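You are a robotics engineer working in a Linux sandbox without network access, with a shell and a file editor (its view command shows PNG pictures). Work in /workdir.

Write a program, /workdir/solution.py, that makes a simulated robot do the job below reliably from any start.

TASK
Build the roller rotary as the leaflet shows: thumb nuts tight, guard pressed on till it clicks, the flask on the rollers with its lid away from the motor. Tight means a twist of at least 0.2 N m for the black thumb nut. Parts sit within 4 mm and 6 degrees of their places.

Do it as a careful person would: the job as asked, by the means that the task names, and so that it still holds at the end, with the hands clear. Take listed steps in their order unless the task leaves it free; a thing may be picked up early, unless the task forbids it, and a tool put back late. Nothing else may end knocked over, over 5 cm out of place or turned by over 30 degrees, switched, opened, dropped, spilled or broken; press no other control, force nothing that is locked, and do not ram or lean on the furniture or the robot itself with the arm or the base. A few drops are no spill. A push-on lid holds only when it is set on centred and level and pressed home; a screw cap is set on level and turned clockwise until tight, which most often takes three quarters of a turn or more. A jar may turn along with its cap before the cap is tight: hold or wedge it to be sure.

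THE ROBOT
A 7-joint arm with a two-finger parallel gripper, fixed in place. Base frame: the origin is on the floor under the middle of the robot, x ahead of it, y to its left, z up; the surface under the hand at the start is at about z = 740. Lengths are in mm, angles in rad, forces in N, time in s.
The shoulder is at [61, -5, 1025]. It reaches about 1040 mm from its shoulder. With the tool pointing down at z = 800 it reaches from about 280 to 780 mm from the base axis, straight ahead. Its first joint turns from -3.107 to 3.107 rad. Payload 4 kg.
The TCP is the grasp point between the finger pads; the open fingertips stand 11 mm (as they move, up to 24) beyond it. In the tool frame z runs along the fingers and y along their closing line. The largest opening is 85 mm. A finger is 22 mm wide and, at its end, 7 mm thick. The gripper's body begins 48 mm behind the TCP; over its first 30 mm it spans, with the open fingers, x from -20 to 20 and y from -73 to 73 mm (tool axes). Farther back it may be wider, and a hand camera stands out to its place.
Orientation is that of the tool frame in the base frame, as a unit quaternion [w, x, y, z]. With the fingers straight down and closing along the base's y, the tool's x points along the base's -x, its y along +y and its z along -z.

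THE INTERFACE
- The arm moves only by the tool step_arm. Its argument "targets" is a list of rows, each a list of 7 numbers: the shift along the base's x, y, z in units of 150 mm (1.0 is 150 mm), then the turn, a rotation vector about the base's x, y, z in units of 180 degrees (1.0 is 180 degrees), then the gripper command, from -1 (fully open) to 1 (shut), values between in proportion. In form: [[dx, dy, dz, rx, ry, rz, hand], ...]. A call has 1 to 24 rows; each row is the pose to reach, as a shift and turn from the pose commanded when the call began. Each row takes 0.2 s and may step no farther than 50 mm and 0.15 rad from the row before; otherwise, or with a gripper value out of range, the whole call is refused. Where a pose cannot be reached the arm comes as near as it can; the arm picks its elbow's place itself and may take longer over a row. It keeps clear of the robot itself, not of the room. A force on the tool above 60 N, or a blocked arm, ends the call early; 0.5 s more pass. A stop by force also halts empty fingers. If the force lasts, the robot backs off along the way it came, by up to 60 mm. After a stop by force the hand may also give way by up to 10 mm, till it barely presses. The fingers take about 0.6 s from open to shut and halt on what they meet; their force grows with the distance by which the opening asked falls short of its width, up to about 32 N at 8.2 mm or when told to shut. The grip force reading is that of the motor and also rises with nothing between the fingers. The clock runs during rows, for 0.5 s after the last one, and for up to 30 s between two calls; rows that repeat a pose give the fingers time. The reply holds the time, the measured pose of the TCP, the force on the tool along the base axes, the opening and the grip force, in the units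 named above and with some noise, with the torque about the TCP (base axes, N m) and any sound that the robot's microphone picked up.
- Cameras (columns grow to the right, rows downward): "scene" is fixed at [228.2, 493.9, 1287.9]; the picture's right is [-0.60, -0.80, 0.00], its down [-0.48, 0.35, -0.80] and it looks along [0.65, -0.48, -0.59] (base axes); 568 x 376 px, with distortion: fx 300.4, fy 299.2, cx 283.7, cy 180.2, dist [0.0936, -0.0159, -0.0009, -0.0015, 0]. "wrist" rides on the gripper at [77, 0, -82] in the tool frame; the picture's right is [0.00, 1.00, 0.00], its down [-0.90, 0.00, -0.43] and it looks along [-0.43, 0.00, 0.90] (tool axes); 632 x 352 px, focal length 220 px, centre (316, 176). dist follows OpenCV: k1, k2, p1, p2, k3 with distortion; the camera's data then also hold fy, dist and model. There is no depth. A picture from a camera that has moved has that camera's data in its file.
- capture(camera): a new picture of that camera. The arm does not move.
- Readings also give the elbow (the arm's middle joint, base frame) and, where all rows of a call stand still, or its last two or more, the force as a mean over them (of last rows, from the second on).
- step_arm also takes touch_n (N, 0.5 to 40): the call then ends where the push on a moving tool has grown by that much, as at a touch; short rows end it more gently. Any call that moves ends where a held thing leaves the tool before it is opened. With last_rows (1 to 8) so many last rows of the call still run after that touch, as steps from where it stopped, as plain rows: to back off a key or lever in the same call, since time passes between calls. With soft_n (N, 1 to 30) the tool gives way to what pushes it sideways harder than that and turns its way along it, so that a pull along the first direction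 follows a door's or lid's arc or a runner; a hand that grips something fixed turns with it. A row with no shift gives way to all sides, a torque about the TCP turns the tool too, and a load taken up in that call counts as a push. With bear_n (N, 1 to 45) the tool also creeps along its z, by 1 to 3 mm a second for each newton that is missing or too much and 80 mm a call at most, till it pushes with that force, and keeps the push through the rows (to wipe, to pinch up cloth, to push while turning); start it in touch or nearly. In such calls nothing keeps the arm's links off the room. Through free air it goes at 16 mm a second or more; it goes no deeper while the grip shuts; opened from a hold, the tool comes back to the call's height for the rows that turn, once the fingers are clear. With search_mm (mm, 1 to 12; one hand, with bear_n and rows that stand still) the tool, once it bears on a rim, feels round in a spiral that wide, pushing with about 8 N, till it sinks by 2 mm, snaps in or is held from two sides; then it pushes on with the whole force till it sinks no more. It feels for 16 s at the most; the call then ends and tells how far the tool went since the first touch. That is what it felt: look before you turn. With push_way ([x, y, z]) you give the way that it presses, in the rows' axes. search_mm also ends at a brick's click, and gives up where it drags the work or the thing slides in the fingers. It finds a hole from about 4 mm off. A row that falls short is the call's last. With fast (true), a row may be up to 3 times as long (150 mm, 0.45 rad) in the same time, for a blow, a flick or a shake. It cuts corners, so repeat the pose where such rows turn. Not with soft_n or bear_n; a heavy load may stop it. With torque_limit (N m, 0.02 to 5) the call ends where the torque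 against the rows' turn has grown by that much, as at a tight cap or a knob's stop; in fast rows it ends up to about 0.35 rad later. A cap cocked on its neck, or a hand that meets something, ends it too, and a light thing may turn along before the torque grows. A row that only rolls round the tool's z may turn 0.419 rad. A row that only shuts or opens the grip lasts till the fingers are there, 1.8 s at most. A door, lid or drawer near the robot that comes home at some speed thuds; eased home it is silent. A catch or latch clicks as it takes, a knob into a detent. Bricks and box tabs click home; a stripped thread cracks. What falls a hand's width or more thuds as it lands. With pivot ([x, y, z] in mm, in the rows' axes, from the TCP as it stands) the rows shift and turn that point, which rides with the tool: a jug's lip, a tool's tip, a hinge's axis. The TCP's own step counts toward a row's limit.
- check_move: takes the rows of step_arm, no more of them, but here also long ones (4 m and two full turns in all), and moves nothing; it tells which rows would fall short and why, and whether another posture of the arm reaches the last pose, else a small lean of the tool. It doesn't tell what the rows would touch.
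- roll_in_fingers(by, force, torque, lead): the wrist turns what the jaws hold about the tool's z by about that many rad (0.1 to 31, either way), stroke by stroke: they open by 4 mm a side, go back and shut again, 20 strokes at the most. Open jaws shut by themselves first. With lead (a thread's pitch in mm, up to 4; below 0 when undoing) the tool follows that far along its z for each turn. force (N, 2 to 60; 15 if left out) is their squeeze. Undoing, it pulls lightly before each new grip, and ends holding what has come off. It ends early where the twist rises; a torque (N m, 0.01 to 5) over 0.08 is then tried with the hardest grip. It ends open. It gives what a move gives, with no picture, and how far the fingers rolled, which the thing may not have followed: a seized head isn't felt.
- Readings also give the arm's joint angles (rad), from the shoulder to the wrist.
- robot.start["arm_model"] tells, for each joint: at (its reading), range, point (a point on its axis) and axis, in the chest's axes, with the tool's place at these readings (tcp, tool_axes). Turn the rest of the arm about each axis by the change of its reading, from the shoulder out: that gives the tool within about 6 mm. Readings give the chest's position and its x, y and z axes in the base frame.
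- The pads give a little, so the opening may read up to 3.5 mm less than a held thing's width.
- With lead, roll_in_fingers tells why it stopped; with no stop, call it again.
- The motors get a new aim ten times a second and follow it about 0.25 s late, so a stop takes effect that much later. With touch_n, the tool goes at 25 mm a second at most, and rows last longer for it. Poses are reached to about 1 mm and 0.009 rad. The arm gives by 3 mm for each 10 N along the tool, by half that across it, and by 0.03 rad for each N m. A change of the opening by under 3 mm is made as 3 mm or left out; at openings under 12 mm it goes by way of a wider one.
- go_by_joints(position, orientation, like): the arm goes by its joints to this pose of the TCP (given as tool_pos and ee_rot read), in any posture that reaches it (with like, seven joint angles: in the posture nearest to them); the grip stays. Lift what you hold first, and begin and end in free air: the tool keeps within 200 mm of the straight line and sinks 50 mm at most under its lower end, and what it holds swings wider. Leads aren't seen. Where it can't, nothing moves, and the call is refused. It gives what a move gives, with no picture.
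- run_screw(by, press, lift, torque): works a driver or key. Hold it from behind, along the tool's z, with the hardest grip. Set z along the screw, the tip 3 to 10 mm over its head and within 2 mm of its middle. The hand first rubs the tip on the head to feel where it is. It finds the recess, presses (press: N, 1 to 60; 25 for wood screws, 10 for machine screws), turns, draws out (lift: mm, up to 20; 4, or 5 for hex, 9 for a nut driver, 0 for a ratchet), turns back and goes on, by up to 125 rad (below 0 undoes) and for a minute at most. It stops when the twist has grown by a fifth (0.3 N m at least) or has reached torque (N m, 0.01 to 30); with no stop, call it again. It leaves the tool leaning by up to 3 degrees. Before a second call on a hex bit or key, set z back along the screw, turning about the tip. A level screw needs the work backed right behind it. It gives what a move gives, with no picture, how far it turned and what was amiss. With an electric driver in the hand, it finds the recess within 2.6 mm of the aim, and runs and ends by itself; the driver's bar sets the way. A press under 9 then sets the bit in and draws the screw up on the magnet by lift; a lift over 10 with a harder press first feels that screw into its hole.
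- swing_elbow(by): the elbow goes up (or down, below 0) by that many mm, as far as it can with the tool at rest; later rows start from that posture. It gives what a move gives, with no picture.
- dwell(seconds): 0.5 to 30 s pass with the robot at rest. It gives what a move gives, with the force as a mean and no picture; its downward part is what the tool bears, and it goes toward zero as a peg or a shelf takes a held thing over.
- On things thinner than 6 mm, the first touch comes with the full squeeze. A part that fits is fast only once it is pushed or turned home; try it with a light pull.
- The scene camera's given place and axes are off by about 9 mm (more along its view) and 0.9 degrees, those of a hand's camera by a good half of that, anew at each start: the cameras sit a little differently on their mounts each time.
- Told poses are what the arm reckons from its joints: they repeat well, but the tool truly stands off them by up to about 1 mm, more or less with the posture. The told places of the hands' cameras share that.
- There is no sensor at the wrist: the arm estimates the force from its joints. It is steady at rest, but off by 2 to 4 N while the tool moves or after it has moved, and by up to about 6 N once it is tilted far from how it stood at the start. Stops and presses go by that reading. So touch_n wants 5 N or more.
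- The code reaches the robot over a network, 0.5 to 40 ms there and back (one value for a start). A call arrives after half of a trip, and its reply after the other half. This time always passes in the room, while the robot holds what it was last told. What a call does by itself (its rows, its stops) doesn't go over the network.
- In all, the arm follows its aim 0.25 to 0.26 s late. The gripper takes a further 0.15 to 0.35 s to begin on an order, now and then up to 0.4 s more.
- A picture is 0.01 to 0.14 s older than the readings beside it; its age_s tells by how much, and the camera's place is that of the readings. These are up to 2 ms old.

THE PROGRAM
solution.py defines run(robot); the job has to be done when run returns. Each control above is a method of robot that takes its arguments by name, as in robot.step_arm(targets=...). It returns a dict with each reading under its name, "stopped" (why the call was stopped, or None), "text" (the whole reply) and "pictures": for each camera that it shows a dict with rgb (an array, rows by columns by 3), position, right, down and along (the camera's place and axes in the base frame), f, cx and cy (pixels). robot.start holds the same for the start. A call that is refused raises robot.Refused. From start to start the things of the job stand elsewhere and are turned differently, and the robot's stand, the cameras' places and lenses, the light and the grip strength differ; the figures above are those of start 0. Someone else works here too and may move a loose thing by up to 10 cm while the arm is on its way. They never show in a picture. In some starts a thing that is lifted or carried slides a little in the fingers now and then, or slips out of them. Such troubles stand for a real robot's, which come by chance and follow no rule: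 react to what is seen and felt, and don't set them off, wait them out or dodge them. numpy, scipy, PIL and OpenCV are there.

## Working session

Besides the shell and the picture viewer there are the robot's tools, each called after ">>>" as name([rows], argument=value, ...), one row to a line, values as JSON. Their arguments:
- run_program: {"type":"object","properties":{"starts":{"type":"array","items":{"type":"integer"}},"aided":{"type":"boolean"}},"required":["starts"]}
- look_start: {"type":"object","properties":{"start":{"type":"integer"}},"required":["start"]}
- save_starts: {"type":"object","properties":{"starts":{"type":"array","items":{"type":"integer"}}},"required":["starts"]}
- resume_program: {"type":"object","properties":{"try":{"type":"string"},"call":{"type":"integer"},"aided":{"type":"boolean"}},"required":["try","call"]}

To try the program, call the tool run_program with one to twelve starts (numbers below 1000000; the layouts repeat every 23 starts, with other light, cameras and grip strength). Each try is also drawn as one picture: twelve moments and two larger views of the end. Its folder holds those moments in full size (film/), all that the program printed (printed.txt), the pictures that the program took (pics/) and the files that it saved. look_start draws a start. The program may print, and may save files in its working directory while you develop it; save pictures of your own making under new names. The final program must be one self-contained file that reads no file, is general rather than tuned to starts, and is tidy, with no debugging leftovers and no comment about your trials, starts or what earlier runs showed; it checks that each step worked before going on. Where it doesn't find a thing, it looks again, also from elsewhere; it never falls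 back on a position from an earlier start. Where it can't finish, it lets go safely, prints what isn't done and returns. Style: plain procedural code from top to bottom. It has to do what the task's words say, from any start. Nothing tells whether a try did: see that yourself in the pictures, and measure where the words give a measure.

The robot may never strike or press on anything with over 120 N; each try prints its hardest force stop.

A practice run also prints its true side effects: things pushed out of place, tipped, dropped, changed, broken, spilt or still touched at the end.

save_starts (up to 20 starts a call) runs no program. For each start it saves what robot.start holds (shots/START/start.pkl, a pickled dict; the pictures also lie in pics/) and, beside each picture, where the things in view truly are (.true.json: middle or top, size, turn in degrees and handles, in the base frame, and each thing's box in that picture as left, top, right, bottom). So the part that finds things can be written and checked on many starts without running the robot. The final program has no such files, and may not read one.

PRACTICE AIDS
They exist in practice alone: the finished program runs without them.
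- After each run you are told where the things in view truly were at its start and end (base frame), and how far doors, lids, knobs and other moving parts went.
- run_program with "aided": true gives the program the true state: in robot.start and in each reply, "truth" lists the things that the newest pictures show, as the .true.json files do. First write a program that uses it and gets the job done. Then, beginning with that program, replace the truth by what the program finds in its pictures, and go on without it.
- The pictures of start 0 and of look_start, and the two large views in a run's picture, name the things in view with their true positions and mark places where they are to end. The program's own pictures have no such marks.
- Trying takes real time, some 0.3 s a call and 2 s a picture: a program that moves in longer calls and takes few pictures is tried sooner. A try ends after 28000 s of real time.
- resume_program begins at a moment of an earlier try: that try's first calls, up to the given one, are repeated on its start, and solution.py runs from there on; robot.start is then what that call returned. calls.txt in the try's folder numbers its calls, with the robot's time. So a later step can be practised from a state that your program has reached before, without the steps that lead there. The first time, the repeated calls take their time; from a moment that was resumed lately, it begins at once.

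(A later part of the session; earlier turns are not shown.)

```bash
cd /workdir; python3 - <<'E'
import json
for s in range(23):
    for c in ('scene','wrist'):
        for t in json.load(open(f'shots/{s}/pics/000_{c}.true.json'))['things']:
            if 'size' not in t or t['name'] not in ('rotary base','drive motor','bearing block','keeper bar','blue roller','steel flask','black thumb nut','wheel guard','roller rest'): print(s,c,t)
E
cat > dev/base.py <<'E'
import numpy as np, cv2, pickle
from scipy.spatial.transform import Rotation as Rot
def quat_R(q): return Rot.from_quat([q[1],q[2],q[3],q[0]]).as_matrix()
def R_quat(R):
    q=Rot.from_matrix(R).as_quat(); return [float(q[3]),float(q[0]),float(q[1]),float(q[2])]
def Rz(a): return Rot.from_rotvec([0,0,a]).as_matrix()
DOWN=np.diag([-1.,1.,-1.])
CAM_P=np.array([77.,0,-82]); CAM_R=np.array([[0,1,0],[-0.9027,0,-0.4301],[-0.4301,0,0.9027]]).T
S={}
def init(robot):
    S['robot']=robot; S['p']=np.array(robot.start['tool_pos']); S['R']=quat_R(robot.start['ee_rot']); S['g']=-1.; S['last']=robot.start; S['n']=0
def move(p,R=None,g=None,step=48,**kw):
    R=S['R'] if R is None else R; g=S['g'] if g is None else g
    p=np.array(p,float)
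    while True:
        d=p-S['p']; rv=Rot.from_matrix(R@S['R'].T).as_rotvec()
        n=max(1,int(np.ceil(max(np.linalg.norm(d)/step,np.linalg.norm(rv)/0.145))))
        m=min(n,24)
        rows=[[*(d*k/n/150),*(rv*k/n/np.pi),g] for k in range(1,m+1)]
        r=S['robot'].step_arm(targets=[[float(v) for v in row] for row in rows],**kw)
        S['last']=r; S['g']=g
        S['p']=S['p']+d*m/n; S['R']=Rot.from_rotvec(rv*m/n).as_matrix()@S['R']
        if r['stopped'] or np.linalg.norm(np.array(r['tool_pos'])-S['p'])>5:
            print('STOP',r['text']); S['p']=np.array(r['tool_pos']); S['R']=quat_R(r['ee_rot']); return r
        if m==n: return r
def look_pose(target,dist,az,tilt):
    # camera looks at target; az: heading of view; tilt: from straight down
    along=np.array([np.sin(tilt)*np.cos(az),np.sin(tilt)*np.sin(az),-np.cos(tilt)])
    right=np.array([-np.sin(az),np.cos(az),0]); down=np.cross(along,right)
    C=np.array([right,down,along]).T; R=C@CAM_R.T
    return np.array(target)-along*dist-R@CAM_P,R
E
cat > solution.py <<'E'
import sys; sys.path.insert(0,'/workdir/dev')
exec(open('/workdir/dev/base.py').read())
def run(robot):
    init(robot)
    def shot(t,d,az,tilt):
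        p,R=look_pose(t,d,np.radians(az),np.radians(tilt))
        r=move(p,R); print(list(r.keys()), list(r['pictures'].keys())); c=robot.capture(camera='wrist'); print(t,p.round(),c['text'])
    move([480,60,1100],g=1.)
    shot([850,70,870],260,0,55)
    shot([850,70,900],200,0,55)
E

```

```text
8 scene {'name': 'brown gift box left lid wing', 'centre': [572.0, -659.0, 741.0], 'handles': [[556.0, -647.0, 741.0]], 'moves': 'turns', 'axis': [0.0, 1.0, 0.0], 'pivot': [591.0, -662.0, 741.0], 'now': 0.0, 'shut_open': [90.0, 0.0], 'box': [376, 104, 389, 116]}
8 wrist {'name': 'brown gift box left lid wing', 'centre': [572.0, -659.0, 741.0], 'handles': [[556.0, -647.0, 741.0]], 'moves': 'turns', 'axis': [0.0, 1.0, 0.0], 'pivot': [591.0, -662.0, 741.0], 'now': 0.0, 'shut_open': [90.0, 0.0], 'box': [150, 219, 205, 238]}
9 scene {'name': 'brown gift box lid flap', 'centre': [623.0, -520.0, 741.0], 'handles': [[623.0, -506.0, 741.0]], 'moves': 'turns', 'axis': [1.0, 0.0, 0.0], 'pivot': [623.0, -541.0, 741.0], 'now': 0.0, 'shut_open': [90.0, 0.0], 'box': [365, 107, 396, 122]}
9 wrist {'name': 'brown gift box lid flap', 'centre': [623.0, -520.0, 741.0], 'handles': [[623.0, -506.0, 741.0]], 'moves': 'turns', 'axis': [1.0, 0.0, 0.0], 'pivot': [623.0, -541.0, 741.0], 'now': 0.0, 'shut_open': [90.0, 0.0], 'box': [162, 163, 202, 229]}
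13 scene {'name': 'brown gift box lid flap', 'centre': [623.0, -470.0, 741.0], 'handles': [[623.0, -456.0, 741.0]], 'moves': 'turns', 'axis': [1.0, 0.0, 0.0], 'pivot': [623.0, -491.0, 741.0], 'now': 0.0, 'shut_open': [90.0, 0.0], 'box': [302, 139, 331, 150]}
13 wrist {'name': 'brown gift box lid flap', 'centre': [623.0, -470.0, 741.0], 'handles': [[623.0, -456.0, 741.0]], 'moves': 'turns', 'axis': [1.0, 0.0, 0.0], 'pivot': [623.0, -491.0, 741.0], 'now': 0.0, 'shut_open': [90.0, 0.0], 'box': [166, 142, 207, 213]}
15 scene {'name': 'brown gift box lid flap', 'centre': [723.0, -420.0, 741.0], 'handles': [[723.0, -406.0, 741.0]], 'moves': 'turns', 'axis': [1.0, 0.0, 0.0], 'pivot': [723.0, -441.0, 741.0], 'now': 0.0, 'shut_open': [90.0, 0.0], 'box': [427, 104, 469, 128]}
15 wrist {'name': 'brown gift box lid flap', 'centre': [723.0, -420.0, 741.0], 'handles': [[723.0, -406.0, 741.0]], 'moves': 'turns', 'axis': [1.0, 0.0, 0.0], 'pivot': [723.0, -441.0, 741.0], 'now': 0.0, 'shut_open': [90.0, 0.0], 'box': [164, 185, 201, 247]}
16 scene {'name': 'brown gift box lid flap', 'centre': [623.0, -470.0, 741.0], 'handles': [[623.0, -456.0, 741.0]], 'moves': 'turns', 'axis': [1.0, 0.0, 0.0], 'pivot': [623.0, -491.0, 741.0], 'now': 0.0, 'shut_open': [90.0, 0.0], 'box': [223, 79, 252, 87]}
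16 wrist {'name': 'brown gift box lid flap', 'centre': [623.0, -470.0, 741.0], 'handles': [[623.0, -456.0, 741.0]], 'moves': 'turns', 'axis': [1.0, 0.0, 0.0], 'pivot': [623.0, -491.0, 741.0], 'now': 0.0, 'shut_open': [90.0, 0.0], 'box': [163, 146, 204, 216]}
20 scene {'name': 'brown gift box lid flap', 'centre': [673.0, -470.0, 741.0], 'handles': [[673.0, -456.0, 741.0]], 'moves': 'turns', 'axis': [1.0, 0.0, 0.0], 'pivot': [673.0, -491.0, 741.0], 'now': 0.0, 'shut_open': [90.0, 0.0], 'box': [419, 156, 457, 171]}
20 scene {'name': 'brown gift box left lid wing', 'centre': [572.0, -559.0, 741.0], 'handles': [[556.0, -547.0, 741.0]], 'moves': 'turns', 'axis': [0.0, 1.0, 0.0], 'pivot': [591.0, -562.0, 741.0], 'now': 0.0, 'shut_open': [90.0, 0.0], 'box': [459, 160, 479, 172]}
20 wrist {'name': 'brown gift box lid flap', 'centre': [673.0, -470.0, 741.0], 'handles': [[673.0, -456.0, 741.0]], 'moves': 'turns', 'axis': [1.0, 0.0, 0.0], 'pivot': [673.0, -491.0, 741.0], 'now': 0.0, 'shut_open': [90.0, 0.0], 'box': [229, 191, 257, 248]}
20 wrist {'name': 'brown gift box left lid wing', 'centre': [572.0, -559.0, 741.0], 'handles': [[556.0, -547.0, 741.0]], 'moves': 'turns', 'axis': [0.0, 1.0, 0.0], 'pivot': [591.0, -562.0, 741.0], 'now': 0.0, 'shut_open': [90.0, 0.0], 'box': [163, 170, 226, 190]}
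```

>>> run_program(starts=[0])

```text
start 0: the program ran to its end; ended at 6 s after 5 calls; force stops 0; side effects: none; picture: runs/004_start0/film.png
truly, at the start (base frame, mm): rotary base middle [619.0, 123.0, 780.0], turned -93.0 degrees; drive motor middle [613.0, -324.0, 761.0], turned -94.0 degrees; bearing block middle [436.0, 124.0, 765.0], turned -175.0 degrees; keeper bar middle [482.0, -165.0, 745.0], turned 124.0 degrees; bearing block middle [366.0, -236.0, 765.0], turned -155.0 degrees; keeper bar middle [735.0, -75.0, 745.0], turned -93.0 degrees; blue roller middle [629.0, 408.0, 765.0], turned -90.0 degrees; blue roller middle [691.0, 408.0, 765.0], turned -90.0 degrees; steel flask middle [875.0, 396.0, 767.0], turned -127.0 degrees; black thumb nut middle [723.0, 163.0, 750.0], turned 65.0 degrees; black thumb nut middle [356.0, -55.0, 750.0], turned 136.0 degrees; black thumb nut middle [432.0, -9.0, 750.0], turned -34.0 degrees; black thumb nut middle [490.0, 193.0, 750.0], turned -140.0 degrees; wheel guard middle [642.0, -171.0, 751.0], turned 76.0 degrees
truly, at the end (base frame, mm): rotary base middle [619.0, 123.0, 780.0], turned -93.0 degrees; drive motor middle [613.0, -324.0, 761.0], turned -94.0 degrees; bearing block middle [436.0, 124.0, 765.0], turned -175.0 degrees; keeper bar middle [482.0, -165.0, 745.0], turned 124.0 degrees; bearing block middle [366.0, -236.0, 765.0], turned -155.0 degrees; keeper bar middle [735.0, -75.0, 745.0], turned -93.0 degrees; blue roller middle [629.0, 408.0, 765.0], turned -90.0 degrees; blue roller middle [691.0, 408.0, 765.0], turned -90.0 degrees; steel flask middle [875.0, 396.0, 767.0], turned -127.0 degrees; black thumb nut middle [723.0, 163.0, 750.0], turned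 65.0 degrees; black thumb nut middle [356.0, -55.0, 750.0], turned 136.0 degrees; black thumb nut middle [432.0, -9.0, 750.0], turned -34.0 degrees; black thumb nut middle [490.0, 193.0, 750.0], turned -140.0 degrees; wheel guard middle [642.0, -171.0, 751.0], turned 76.0 degrees; rotary leaflet middle [866.0, 104.0, 873.0], turned -90.0 degrees; roller rest middle [697.0, 406.0, 749.0], turned -90.0 degrees
['stopped', 'text', 't', 'tool_pos', 'ee_rot', 'force', 'wrist_torque', 'gripper_width', 'finger_force', 'joint angles', 'elbow', "joints allow a turn about the tool's z of", 'chest position', 'chest axes', 'pictures'] []
[850, 70, 870] [744.  70. 986.] taken
['stopped', 'text', 't', 'tool_pos', 'ee_rot', 'force', 'wrist_torque', 'gripper_width', 'finger_force', 'joint angles', 'elbow', "joints allow a turn about the tool's z of", 'chest position', 'chest axes', 'pictures'] []
[850, 70, 900] [794.  70. 981.] taken
```

```bash
cd /workdir; ls -R runs/004_start0; cat runs/004_start0/calls.txt; python3 -c "
import cv2,glob,numpy as np
f=sorted(glob.glob('runs/004_start0/pics/*wrist.png'));print(f)
ims=[cv2.resize(cv2.imread(x)[::-1,::-1],None,fx=2.5,fy=2.5,interpolation=cv2.INTER_CUBIC) for x in f[-2:]]
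cv2.imwrite('dev/a.png',np.vstack(ims))"
```

```text
runs/004_start0:
calls.txt
film
film.png
pics
printed.txt
solution.py

runs/004_start0/film:
00_0s.png
01_0s.png
02_0s.png
03_6s.png
04_6s.png
05_6s.png
06_6s.png
07_6s.png
08_6s.png
09_6s.png
10_6s.png
11_6s.png

runs/004_start0/pics:
000_scene.json
000_scene.png
000_wrist.json
000_wrist.png
003_wrist.json
003_wrist.png
006_wrist.json
006_wrist.png
1 2.0 s step_arm
2 4.7 s step_arm
3 4.7 s capture
4 5.7 s step_arm
5 5.7 s capture
['runs/004_start0/pics/000_wrist.png', 'runs/004_start0/pics/003_wrist.png', 'runs/004_start0/pics/006_wrist.png']
```

View /workdir/dev/a.png

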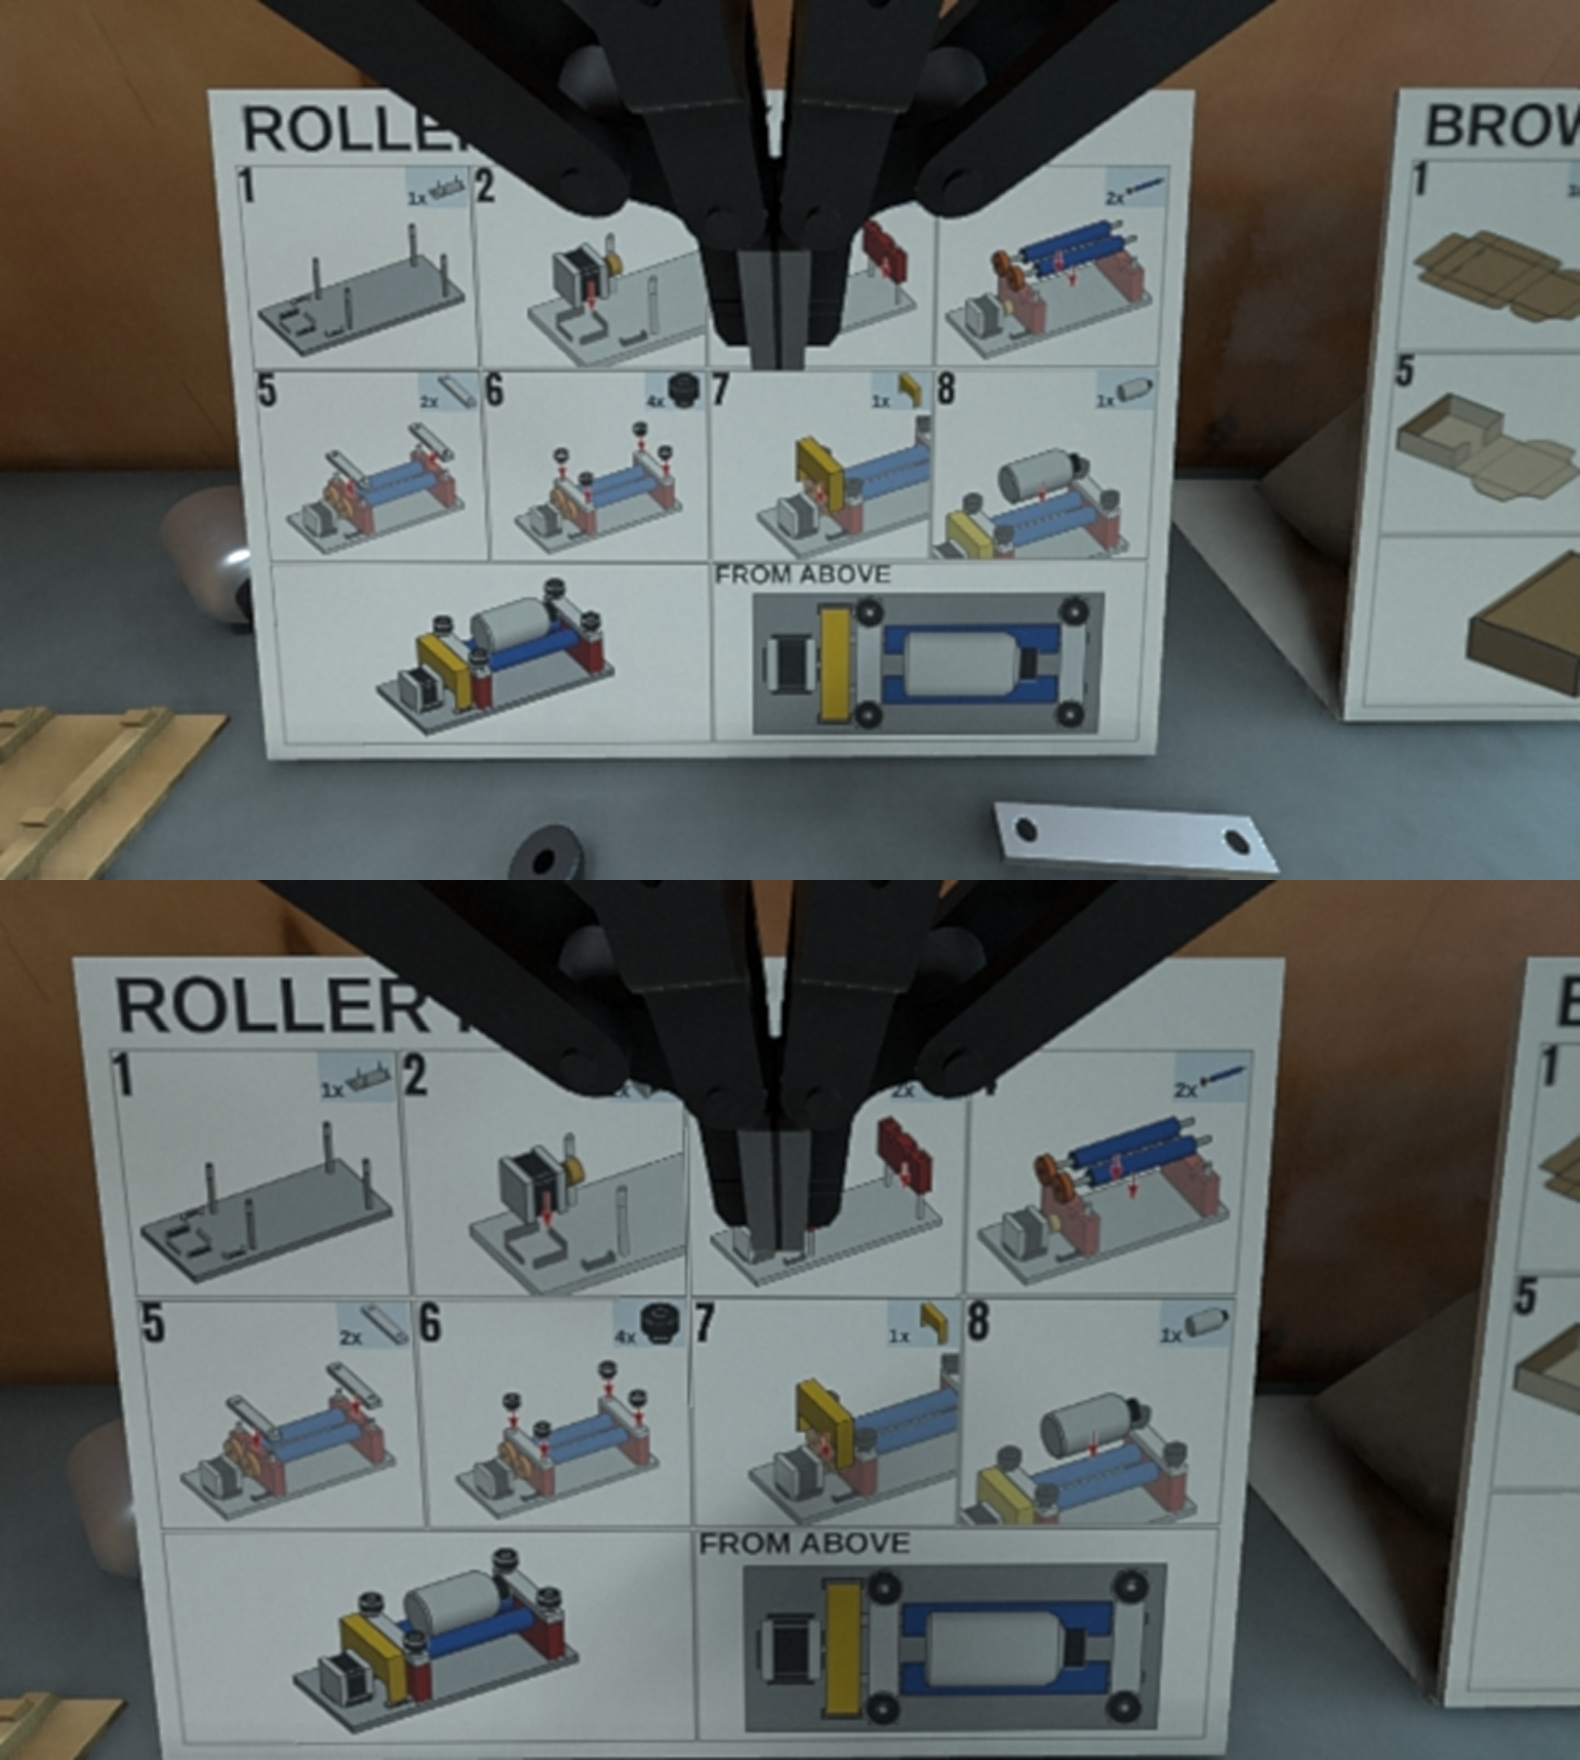

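```bash
cd /workdir; cat > solution.py <<'E'
exec(open('/workdir/dev/base.py').read())
def run(robot):
    init(robot)
    out={}
    def cap(name):
        c=robot.capture(camera='wrist'); out[name]=(c['pictures']['wrist'],{k:v for k,v in S['last'].items() if k!='pictures'})
    def shot(name,t,d,az,tilt):
        p,R=look_pose(t,d,np.radians(az),np.radians(tilt))
        move(p,R); cap(name)
    move([650,100,1000])
    c=np.array([866,104,873.]); up=np.array([np.sin(.436),0,np.cos(.436)]); n=np.array([-np.cos(.436),0,np.sin(.436)])
    R=np.array([-up,[0,1,0],-n]).T
    print(np.linalg.det(R))
    for nm,u,v in [('p2',50,70),('p3',-50,70),('p4',-150,70),('p8',-150,-20),('p7',-50,-20),('p6',50,-20),('fin',100,-100),('top',-100,-100)]:
        cam=c+np.array([0,u,0])+up*(v-15)+n*118
        move(cam-R@CAM_P,R); cap(nm)
    move([650,100,1000]); 
    move([600,100,950],DOWN)
    def top(name,xy,h,yaw):
        R=Rz(np.radians(yaw))@DOWN
        cam=np.array([xy[0],xy[1],740+h])+R@np.array([0.25*h,0,0])
        move(cam-R@CAM_P,R); cap(name)
    top('base0',(619,123),230,0)
    top('base1',(623,200),195,0)
    top('base2',(615,30),195,0)
    top('base3',(623,210),195,90)
    top('base4',(619,123),230,90)
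    top('rest0',(690,408),200,90)
    top('rest1',(660,408),170,0)
    move([600,300,950],DOWN)
    top('blk0',(436,124),200,0)
    top('blk1',(436,124),170,90)
    top('nut0',(432,-9),130,90)
    top('bar0',(482,-165),140,34)
    top('grd0',(642,-171),150,-14)
    top('grd1',(642,-171),150,-104)
    top('mot0',(613,-324),160,-94)
    top('mot1',(613,-324),160,-4)
    pickle.dump(out,open('shots.pkl','wb'))
E

```

```text
(no output)
```

>>> run_program(starts=[0])

```text
start 0: the program ran to its end; ended at 55 s after 50 calls; force stops 0; side effects: none; picture: runs/005_start0/film.png
truly, at the start (base frame, mm): rotary base middle [619.0, 123.0, 780.0], turned -93.0 degrees; drive motor middle [613.0, -324.0, 761.0], turned -94.0 degrees; bearing block middle [436.0, 124.0, 765.0], turned -175.0 degrees; keeper bar middle [482.0, -165.0, 745.0], turned 124.0 degrees; bearing block middle [366.0, -236.0, 765.0], turned -155.0 degrees; keeper bar middle [735.0, -75.0, 745.0], turned -93.0 degrees; blue roller middle [629.0, 408.0, 765.0], turned -90.0 degrees; blue roller middle [691.0, 408.0, 765.0], turned -90.0 degrees; steel flask middle [875.0, 396.0, 767.0], turned -127.0 degrees; black thumb nut middle [723.0, 163.0, 750.0], turned 65.0 degrees; black thumb nut middle [356.0, -55.0, 750.0], turned 136.0 degrees; black thumb nut middle [432.0, -9.0, 750.0], turned -34.0 degrees; black thumb nut middle [490.0, 193.0, 750.0], turned -140.0 degrees; wheel guard middle [642.0, -171.0, 751.0], turned 76.0 degrees
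truly, at the end (base frame, mm): rotary base middle [619.0, 123.0, 780.0], turned -93.0 degrees; drive motor middle [613.0, -324.0, 761.0], turned -94.0 degrees; bearing block middle [436.0, 124.0, 765.0], turned -175.0 degrees; keeper bar middle [482.0, -165.0, 745.0], turned 124.0 degrees; bearing block middle [366.0, -236.0, 765.0], turned -155.0 degrees; keeper bar middle [735.0, -75.0, 745.0], turned -93.0 degrees; blue roller middle [629.0, 408.0, 765.0], turned -90.0 degrees; blue roller middle [691.0, 408.0, 765.0], turned -90.0 degrees; steel flask middle [875.0, 396.0, 767.0], turned -127.0 degrees; black thumb nut middle [723.0, 163.0, 750.0], turned 65.0 degrees; black thumb nut middle [356.0, -55.0, 750.0], turned 136.0 degrees; black thumb nut middle [432.0, -9.0, 750.0], turned -34.0 degrees; black thumb nut middle [490.0, 193.0, 750.0], turned -140.0 degrees; wheel guard middle [642.0, -171.0, 751.0], turned 76.0 degrees; brown gift box lid flap middle [623.0, -470.0, 741.0], turned to 0.0 degrees (shut 90.0, open 0.0); box leaflet middle [882.0, -420.0, 873.0], turned -90.0 degrees
truly, parts that move: brown gift box lid flap turns from 90 (shut) to 0 (open) degrees: 0 at the start, 0 to 0 on the way, 0 at the end; brown gift box lid turns from 90 (shut) to 0 (open) degrees: 0 at the start, 0 to 0 on the way, 0 at the end
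0.9999999999999999
STOP t: 31.7
tool_pos: [674.7, 376.7, 863.4]
ee_rot: [0.001, -0.707, 0.707, -0.001]
force: [0.0, -1.2, -0.4]
wrist_torque: [0.22, -0.19, -0.2]
gripper_width: 85.1
finger_force: 0.1
joint angles: [0.539, 1.37, -0.972, 0.047, -2.176, -1.74, 0.991]
elbow: [417.1, 205.0, 1114.0]
out of reach, approached as far as the arm can: row 6 (row 6: joint 4 at its end (1 is at the shoulder); short by 18.0 mm and 0.0 rad)
joints allow a turn about the tool's z of: [4.014, -2.094]
chest position: [0.2, 0.2, 1024.8]
chest axes: [[1.0, 0.0, 0.0], [0.0, 1.0, 0.0], [0.0, 0.0, 1.0]]
STOP t: 34.4
tool_pos: [677.0, 379.6, 857.2]
ee_rot: [0.006, -0.6, 0.8, -0.002]
force: [1.0, 2.3, 0.3]
wrist_torque: [-0.26, 0.03, -0.2]
gripper_width: 85.1
finger_force: 0.0
joint angles: [0.532, 1.382, -1.251, 0.075, -1.899, -1.723, 0.681]
elbow: [419.9, 201.1, 1109.1]
out of reach, approached as far as the arm can: row 3 (row 3: joint 4 at its end (1 is at the shoulder); short by 6.0 mm and 0.14 rad)
joints allow a turn about the tool's z of: [3.665, -2.269]
chest position: [0.2, 0.2, 1024.8]
chest axes: [[1.0, 0.0, 0.0], [0.0, 1.0, 0.0], [0.0, 0.0, 1.0]]
```

```bash
cd /workdir; cat > dev/show.py <<'E'
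import pickle,cv2,numpy as np,sys
def grid(ims,cols,name):
    h=max(i.shape[0] for i in ims);w=max(i.shape[1] for i in ims)
    rows=(len(ims)+cols-1)//cols
    o=np.zeros((rows*h,cols*w,3),np.uint8)
    for k,i in enumerate(ims): o[k//cols*h:k//cols*h+i.shape[0],k%cols*w:k%cols*w+i.shape[1]]=i
    cv2.imwrite(name,o[...,::-1])
def gam(i,g=0.7): return (255*(i/255.)**g).astype(np.uint8)
E
cp runs/005_start0/shots.pkl dev/shots0.pkl; cd dev; python3 -c "
from show import *
d=pickle.load(open('shots0.pkl','rb'))
ims=[cv2.resize(gam(d[k][0]['rgb'][::-1,::-1][110:352,190:440]),None,fx=2.2,fy=2.2,interpolation=cv2.INTER_CUBIC) for k in ['p2','p3','p4','p6','p7','p8']]
grid(ims,3,'a.png')
ims=[cv2.resize(gam(d[k][0]['rgb'][::-1,::-1][110:352,100:530]),None,fx=2.5,fy=2.5,interpolation=cv2.INTER_CUBIC) for k in ['fin','top']]
grid(ims,1,'b.png')
"
```

```text
(no output)
```

View /workdir/dev/a.png

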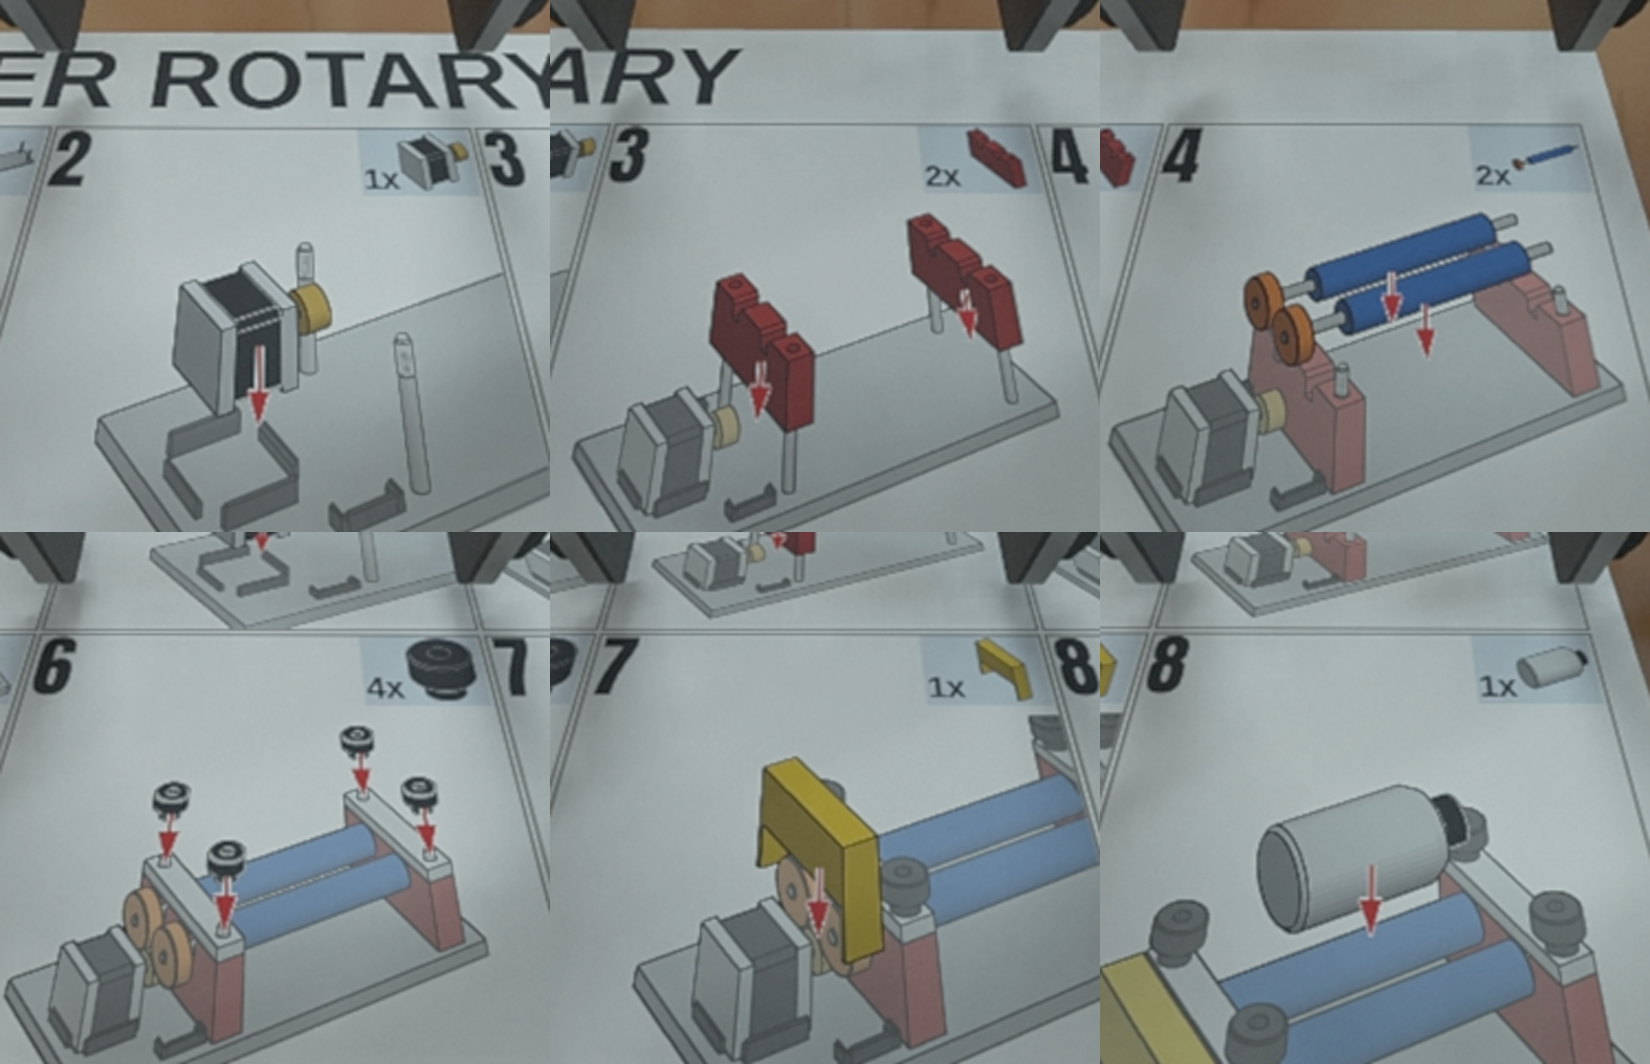

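View /workdir/dev/b.png

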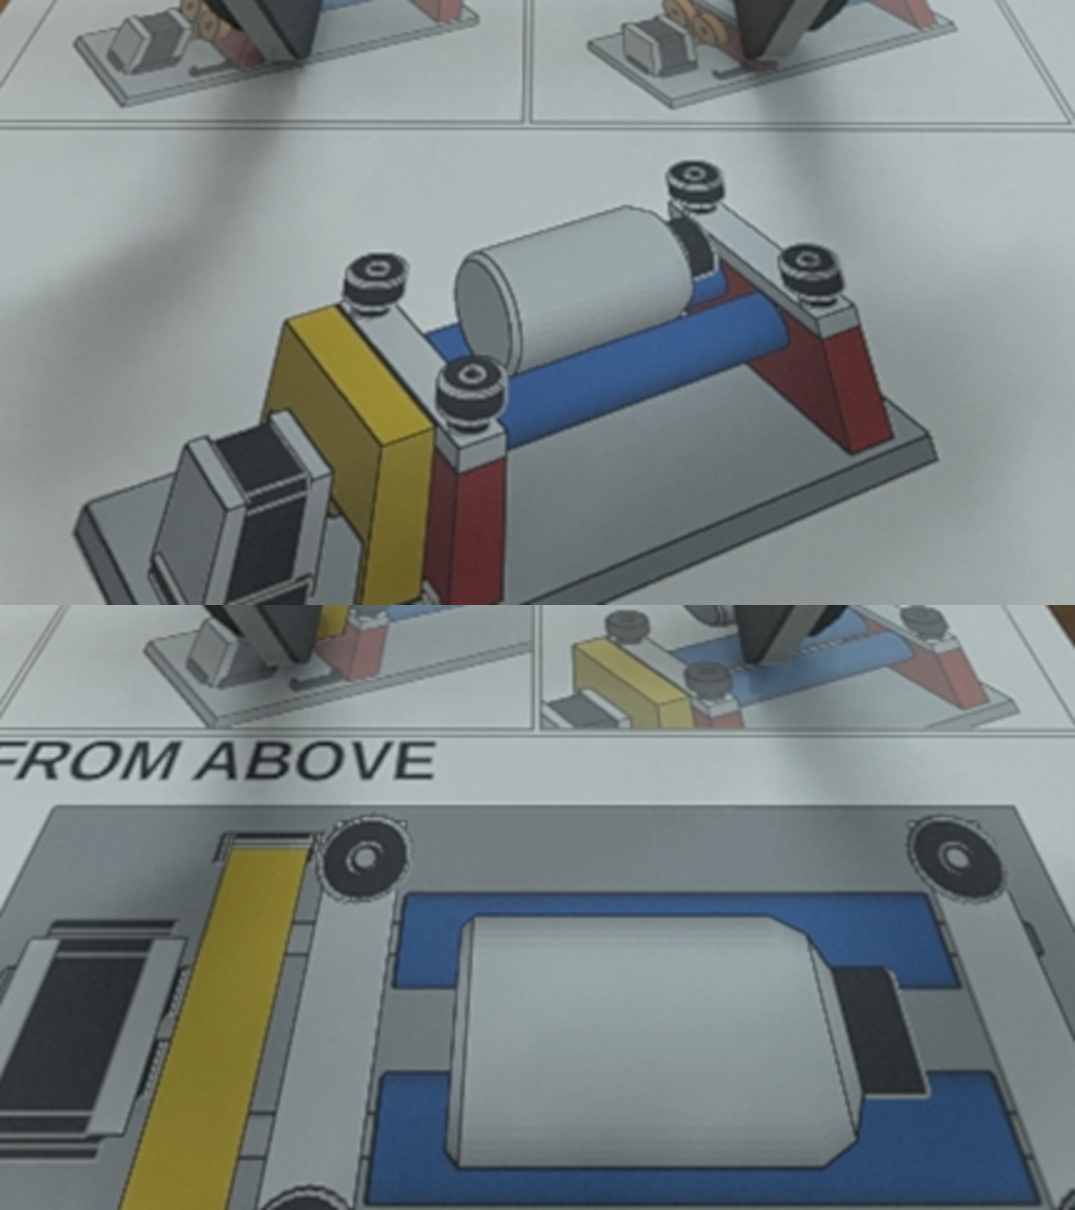

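```bash
cd /workdir/dev; python3 -c "
from show import *
d=pickle.load(open('shots0.pkl','rb'))
ims=[cv2.resize(gam(d[k][0]['rgb'][0:230,130:500]),None,fx=2.2,fy=2.2,interpolation=cv2.INTER_CUBIC) for k in ['base0','base1','base3','base4','rest0','rest1']]
grid(ims,2,'a.png')
ims=[cv2.resize(gam(d[k][0]['rgb'][20:220,216:416]),None,fx=2.1,fy=2.1,interpolation=cv2.INTER_CUBIC) for k in ['blk0','blk1','nut0','bar0','grd0','grd1','mot0','mot1']]
grid(ims,4,'b.png')
"
```

```text
(no output)
```

View /workdir/dev/a.png

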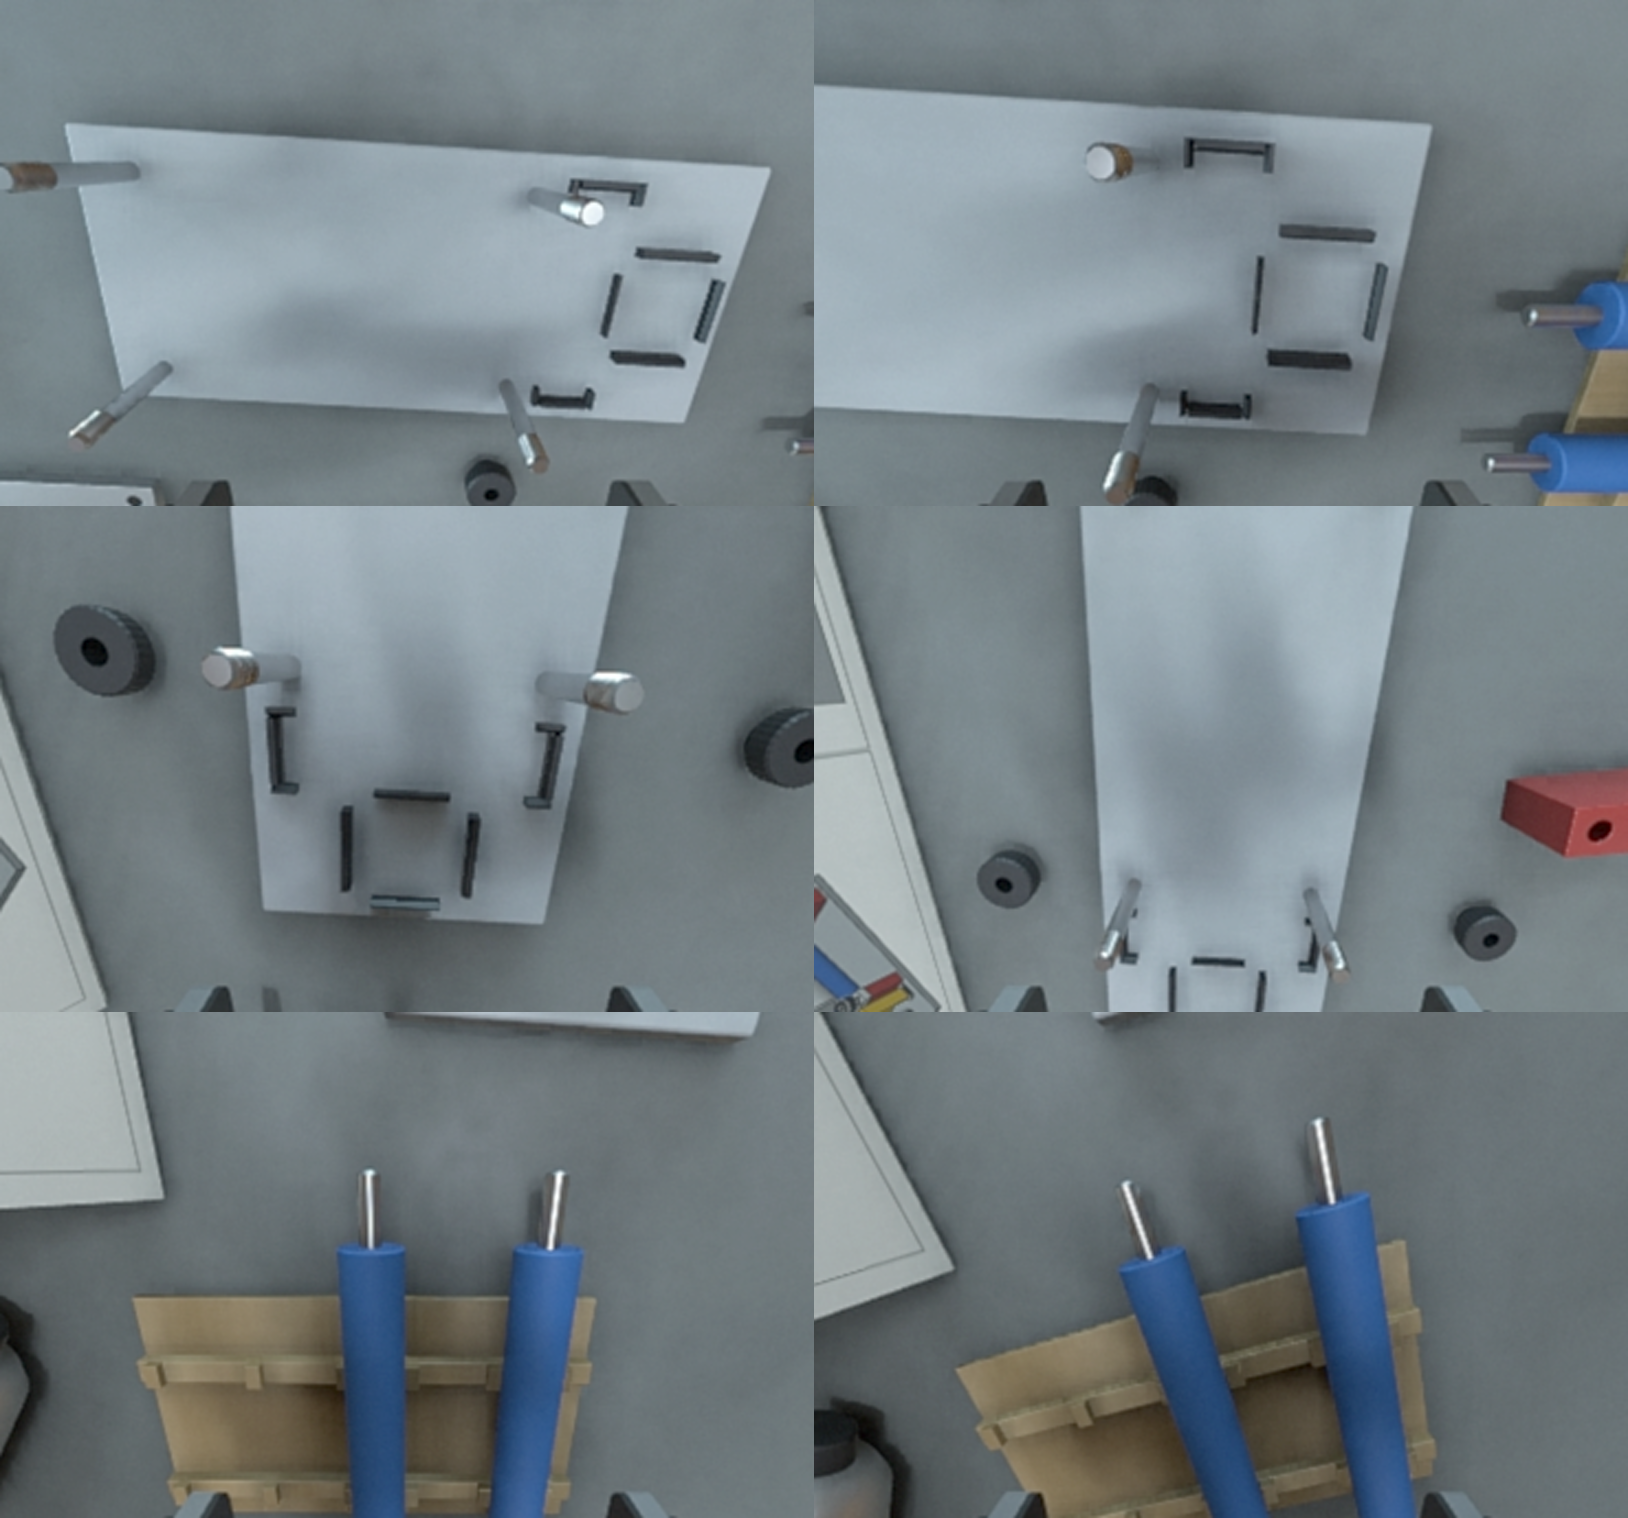

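View /workdir/dev/b.png

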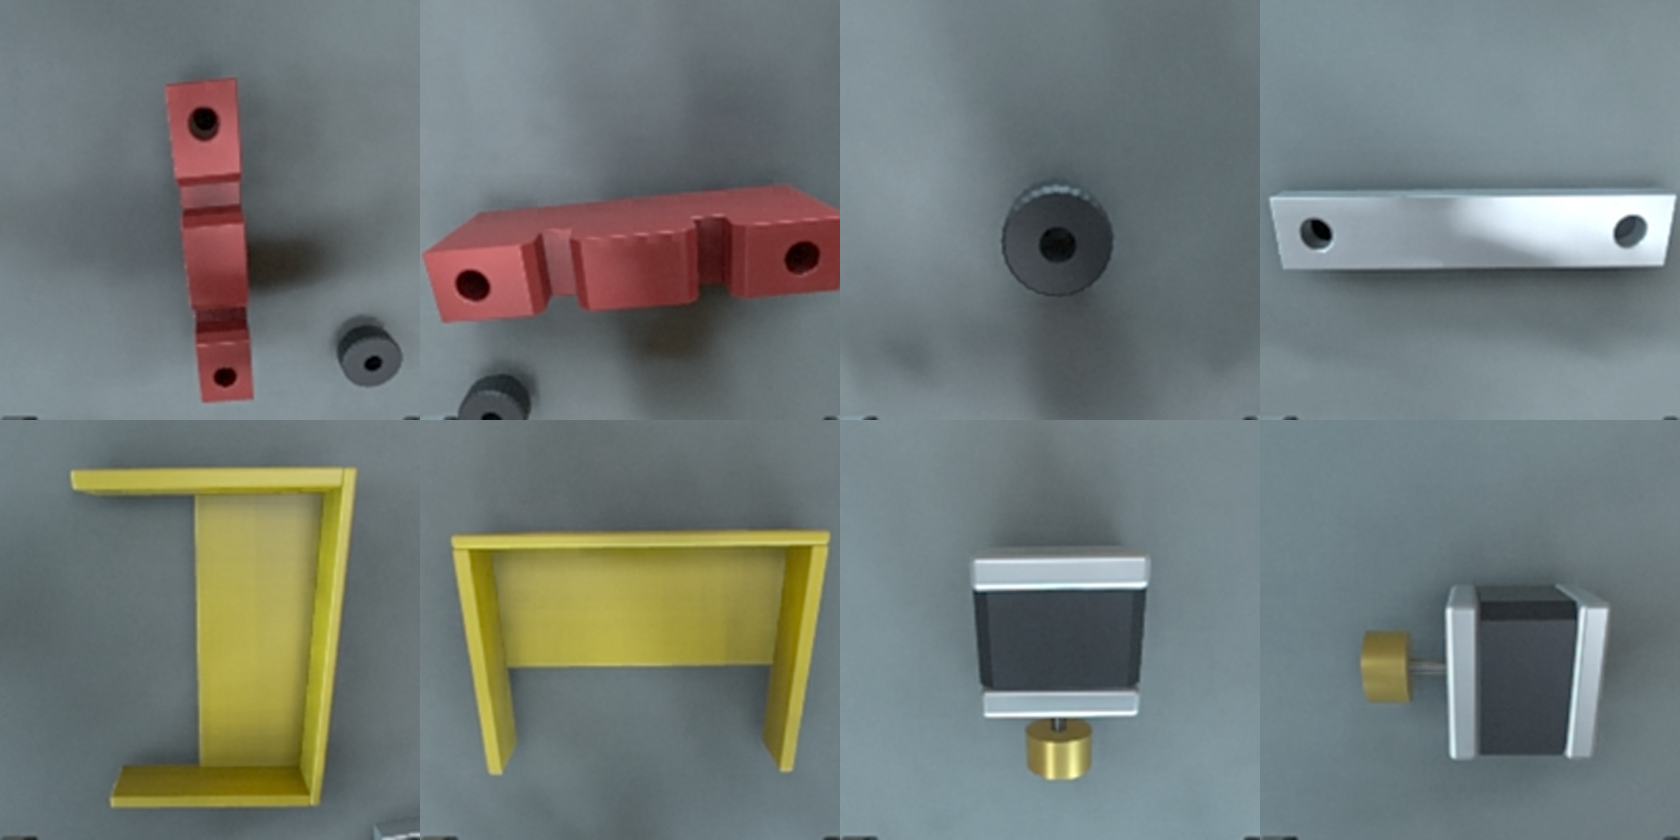

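```bash
cd /workdir/dev; python3 -c "
from show import *
ims=[]
for s in range(5,23):
    d=pickle.load(open(f'../shots/{s}/start.pkl','rb'))
    i=cv2.resize(d['pictures']['wrist']['rgb'][:300],None,fx=.85,fy=.85,interpolation=cv2.INTER_AREA); cv2.putText(i,str(s),(5,25),0,0.8,(255,255,0),2); ims.append(i)
grid(ims,3,'a.png')
"
cat > rect.py <<'E'
from show import *
import sys
def proj(p,X):
    d=X-p['position']; z=d@p['along']
    return np.stack([p['cx']+p['f']*(d@p['right'])/z,p['cy']+p['f']*(d@p['down'])/z],-1)
def rect(p,o,u,v,w,h,s):
    a,b=np.meshgrid((np.arange(int(w*s))+.5)/s-w/2,(np.arange(int(h*s))+.5)/s-h/2)
    q=proj(p,np.array(o)+a[...,None]*np.array(u)+b[...,None]*np.array(v)).astype(np.float32)
    return cv2.remap(p['rgb'],q[...,0]-.5,q[...,1]-.5,cv2.INTER_CUBIC)
if __name__=='__main__':
    d=pickle.load(open('shots0.pkl','rb'))
    c=np.array([866,104,873.]); up=np.array([np.sin(.436),0,np.cos(.436)])
    grid([gam(rect(d['top'][0],c+[0,-100,0]-up*100,[0,-1,0],-up,190,90,7))],1,'b.png')
E
python3 rect.py
```

```text
(no output)
```

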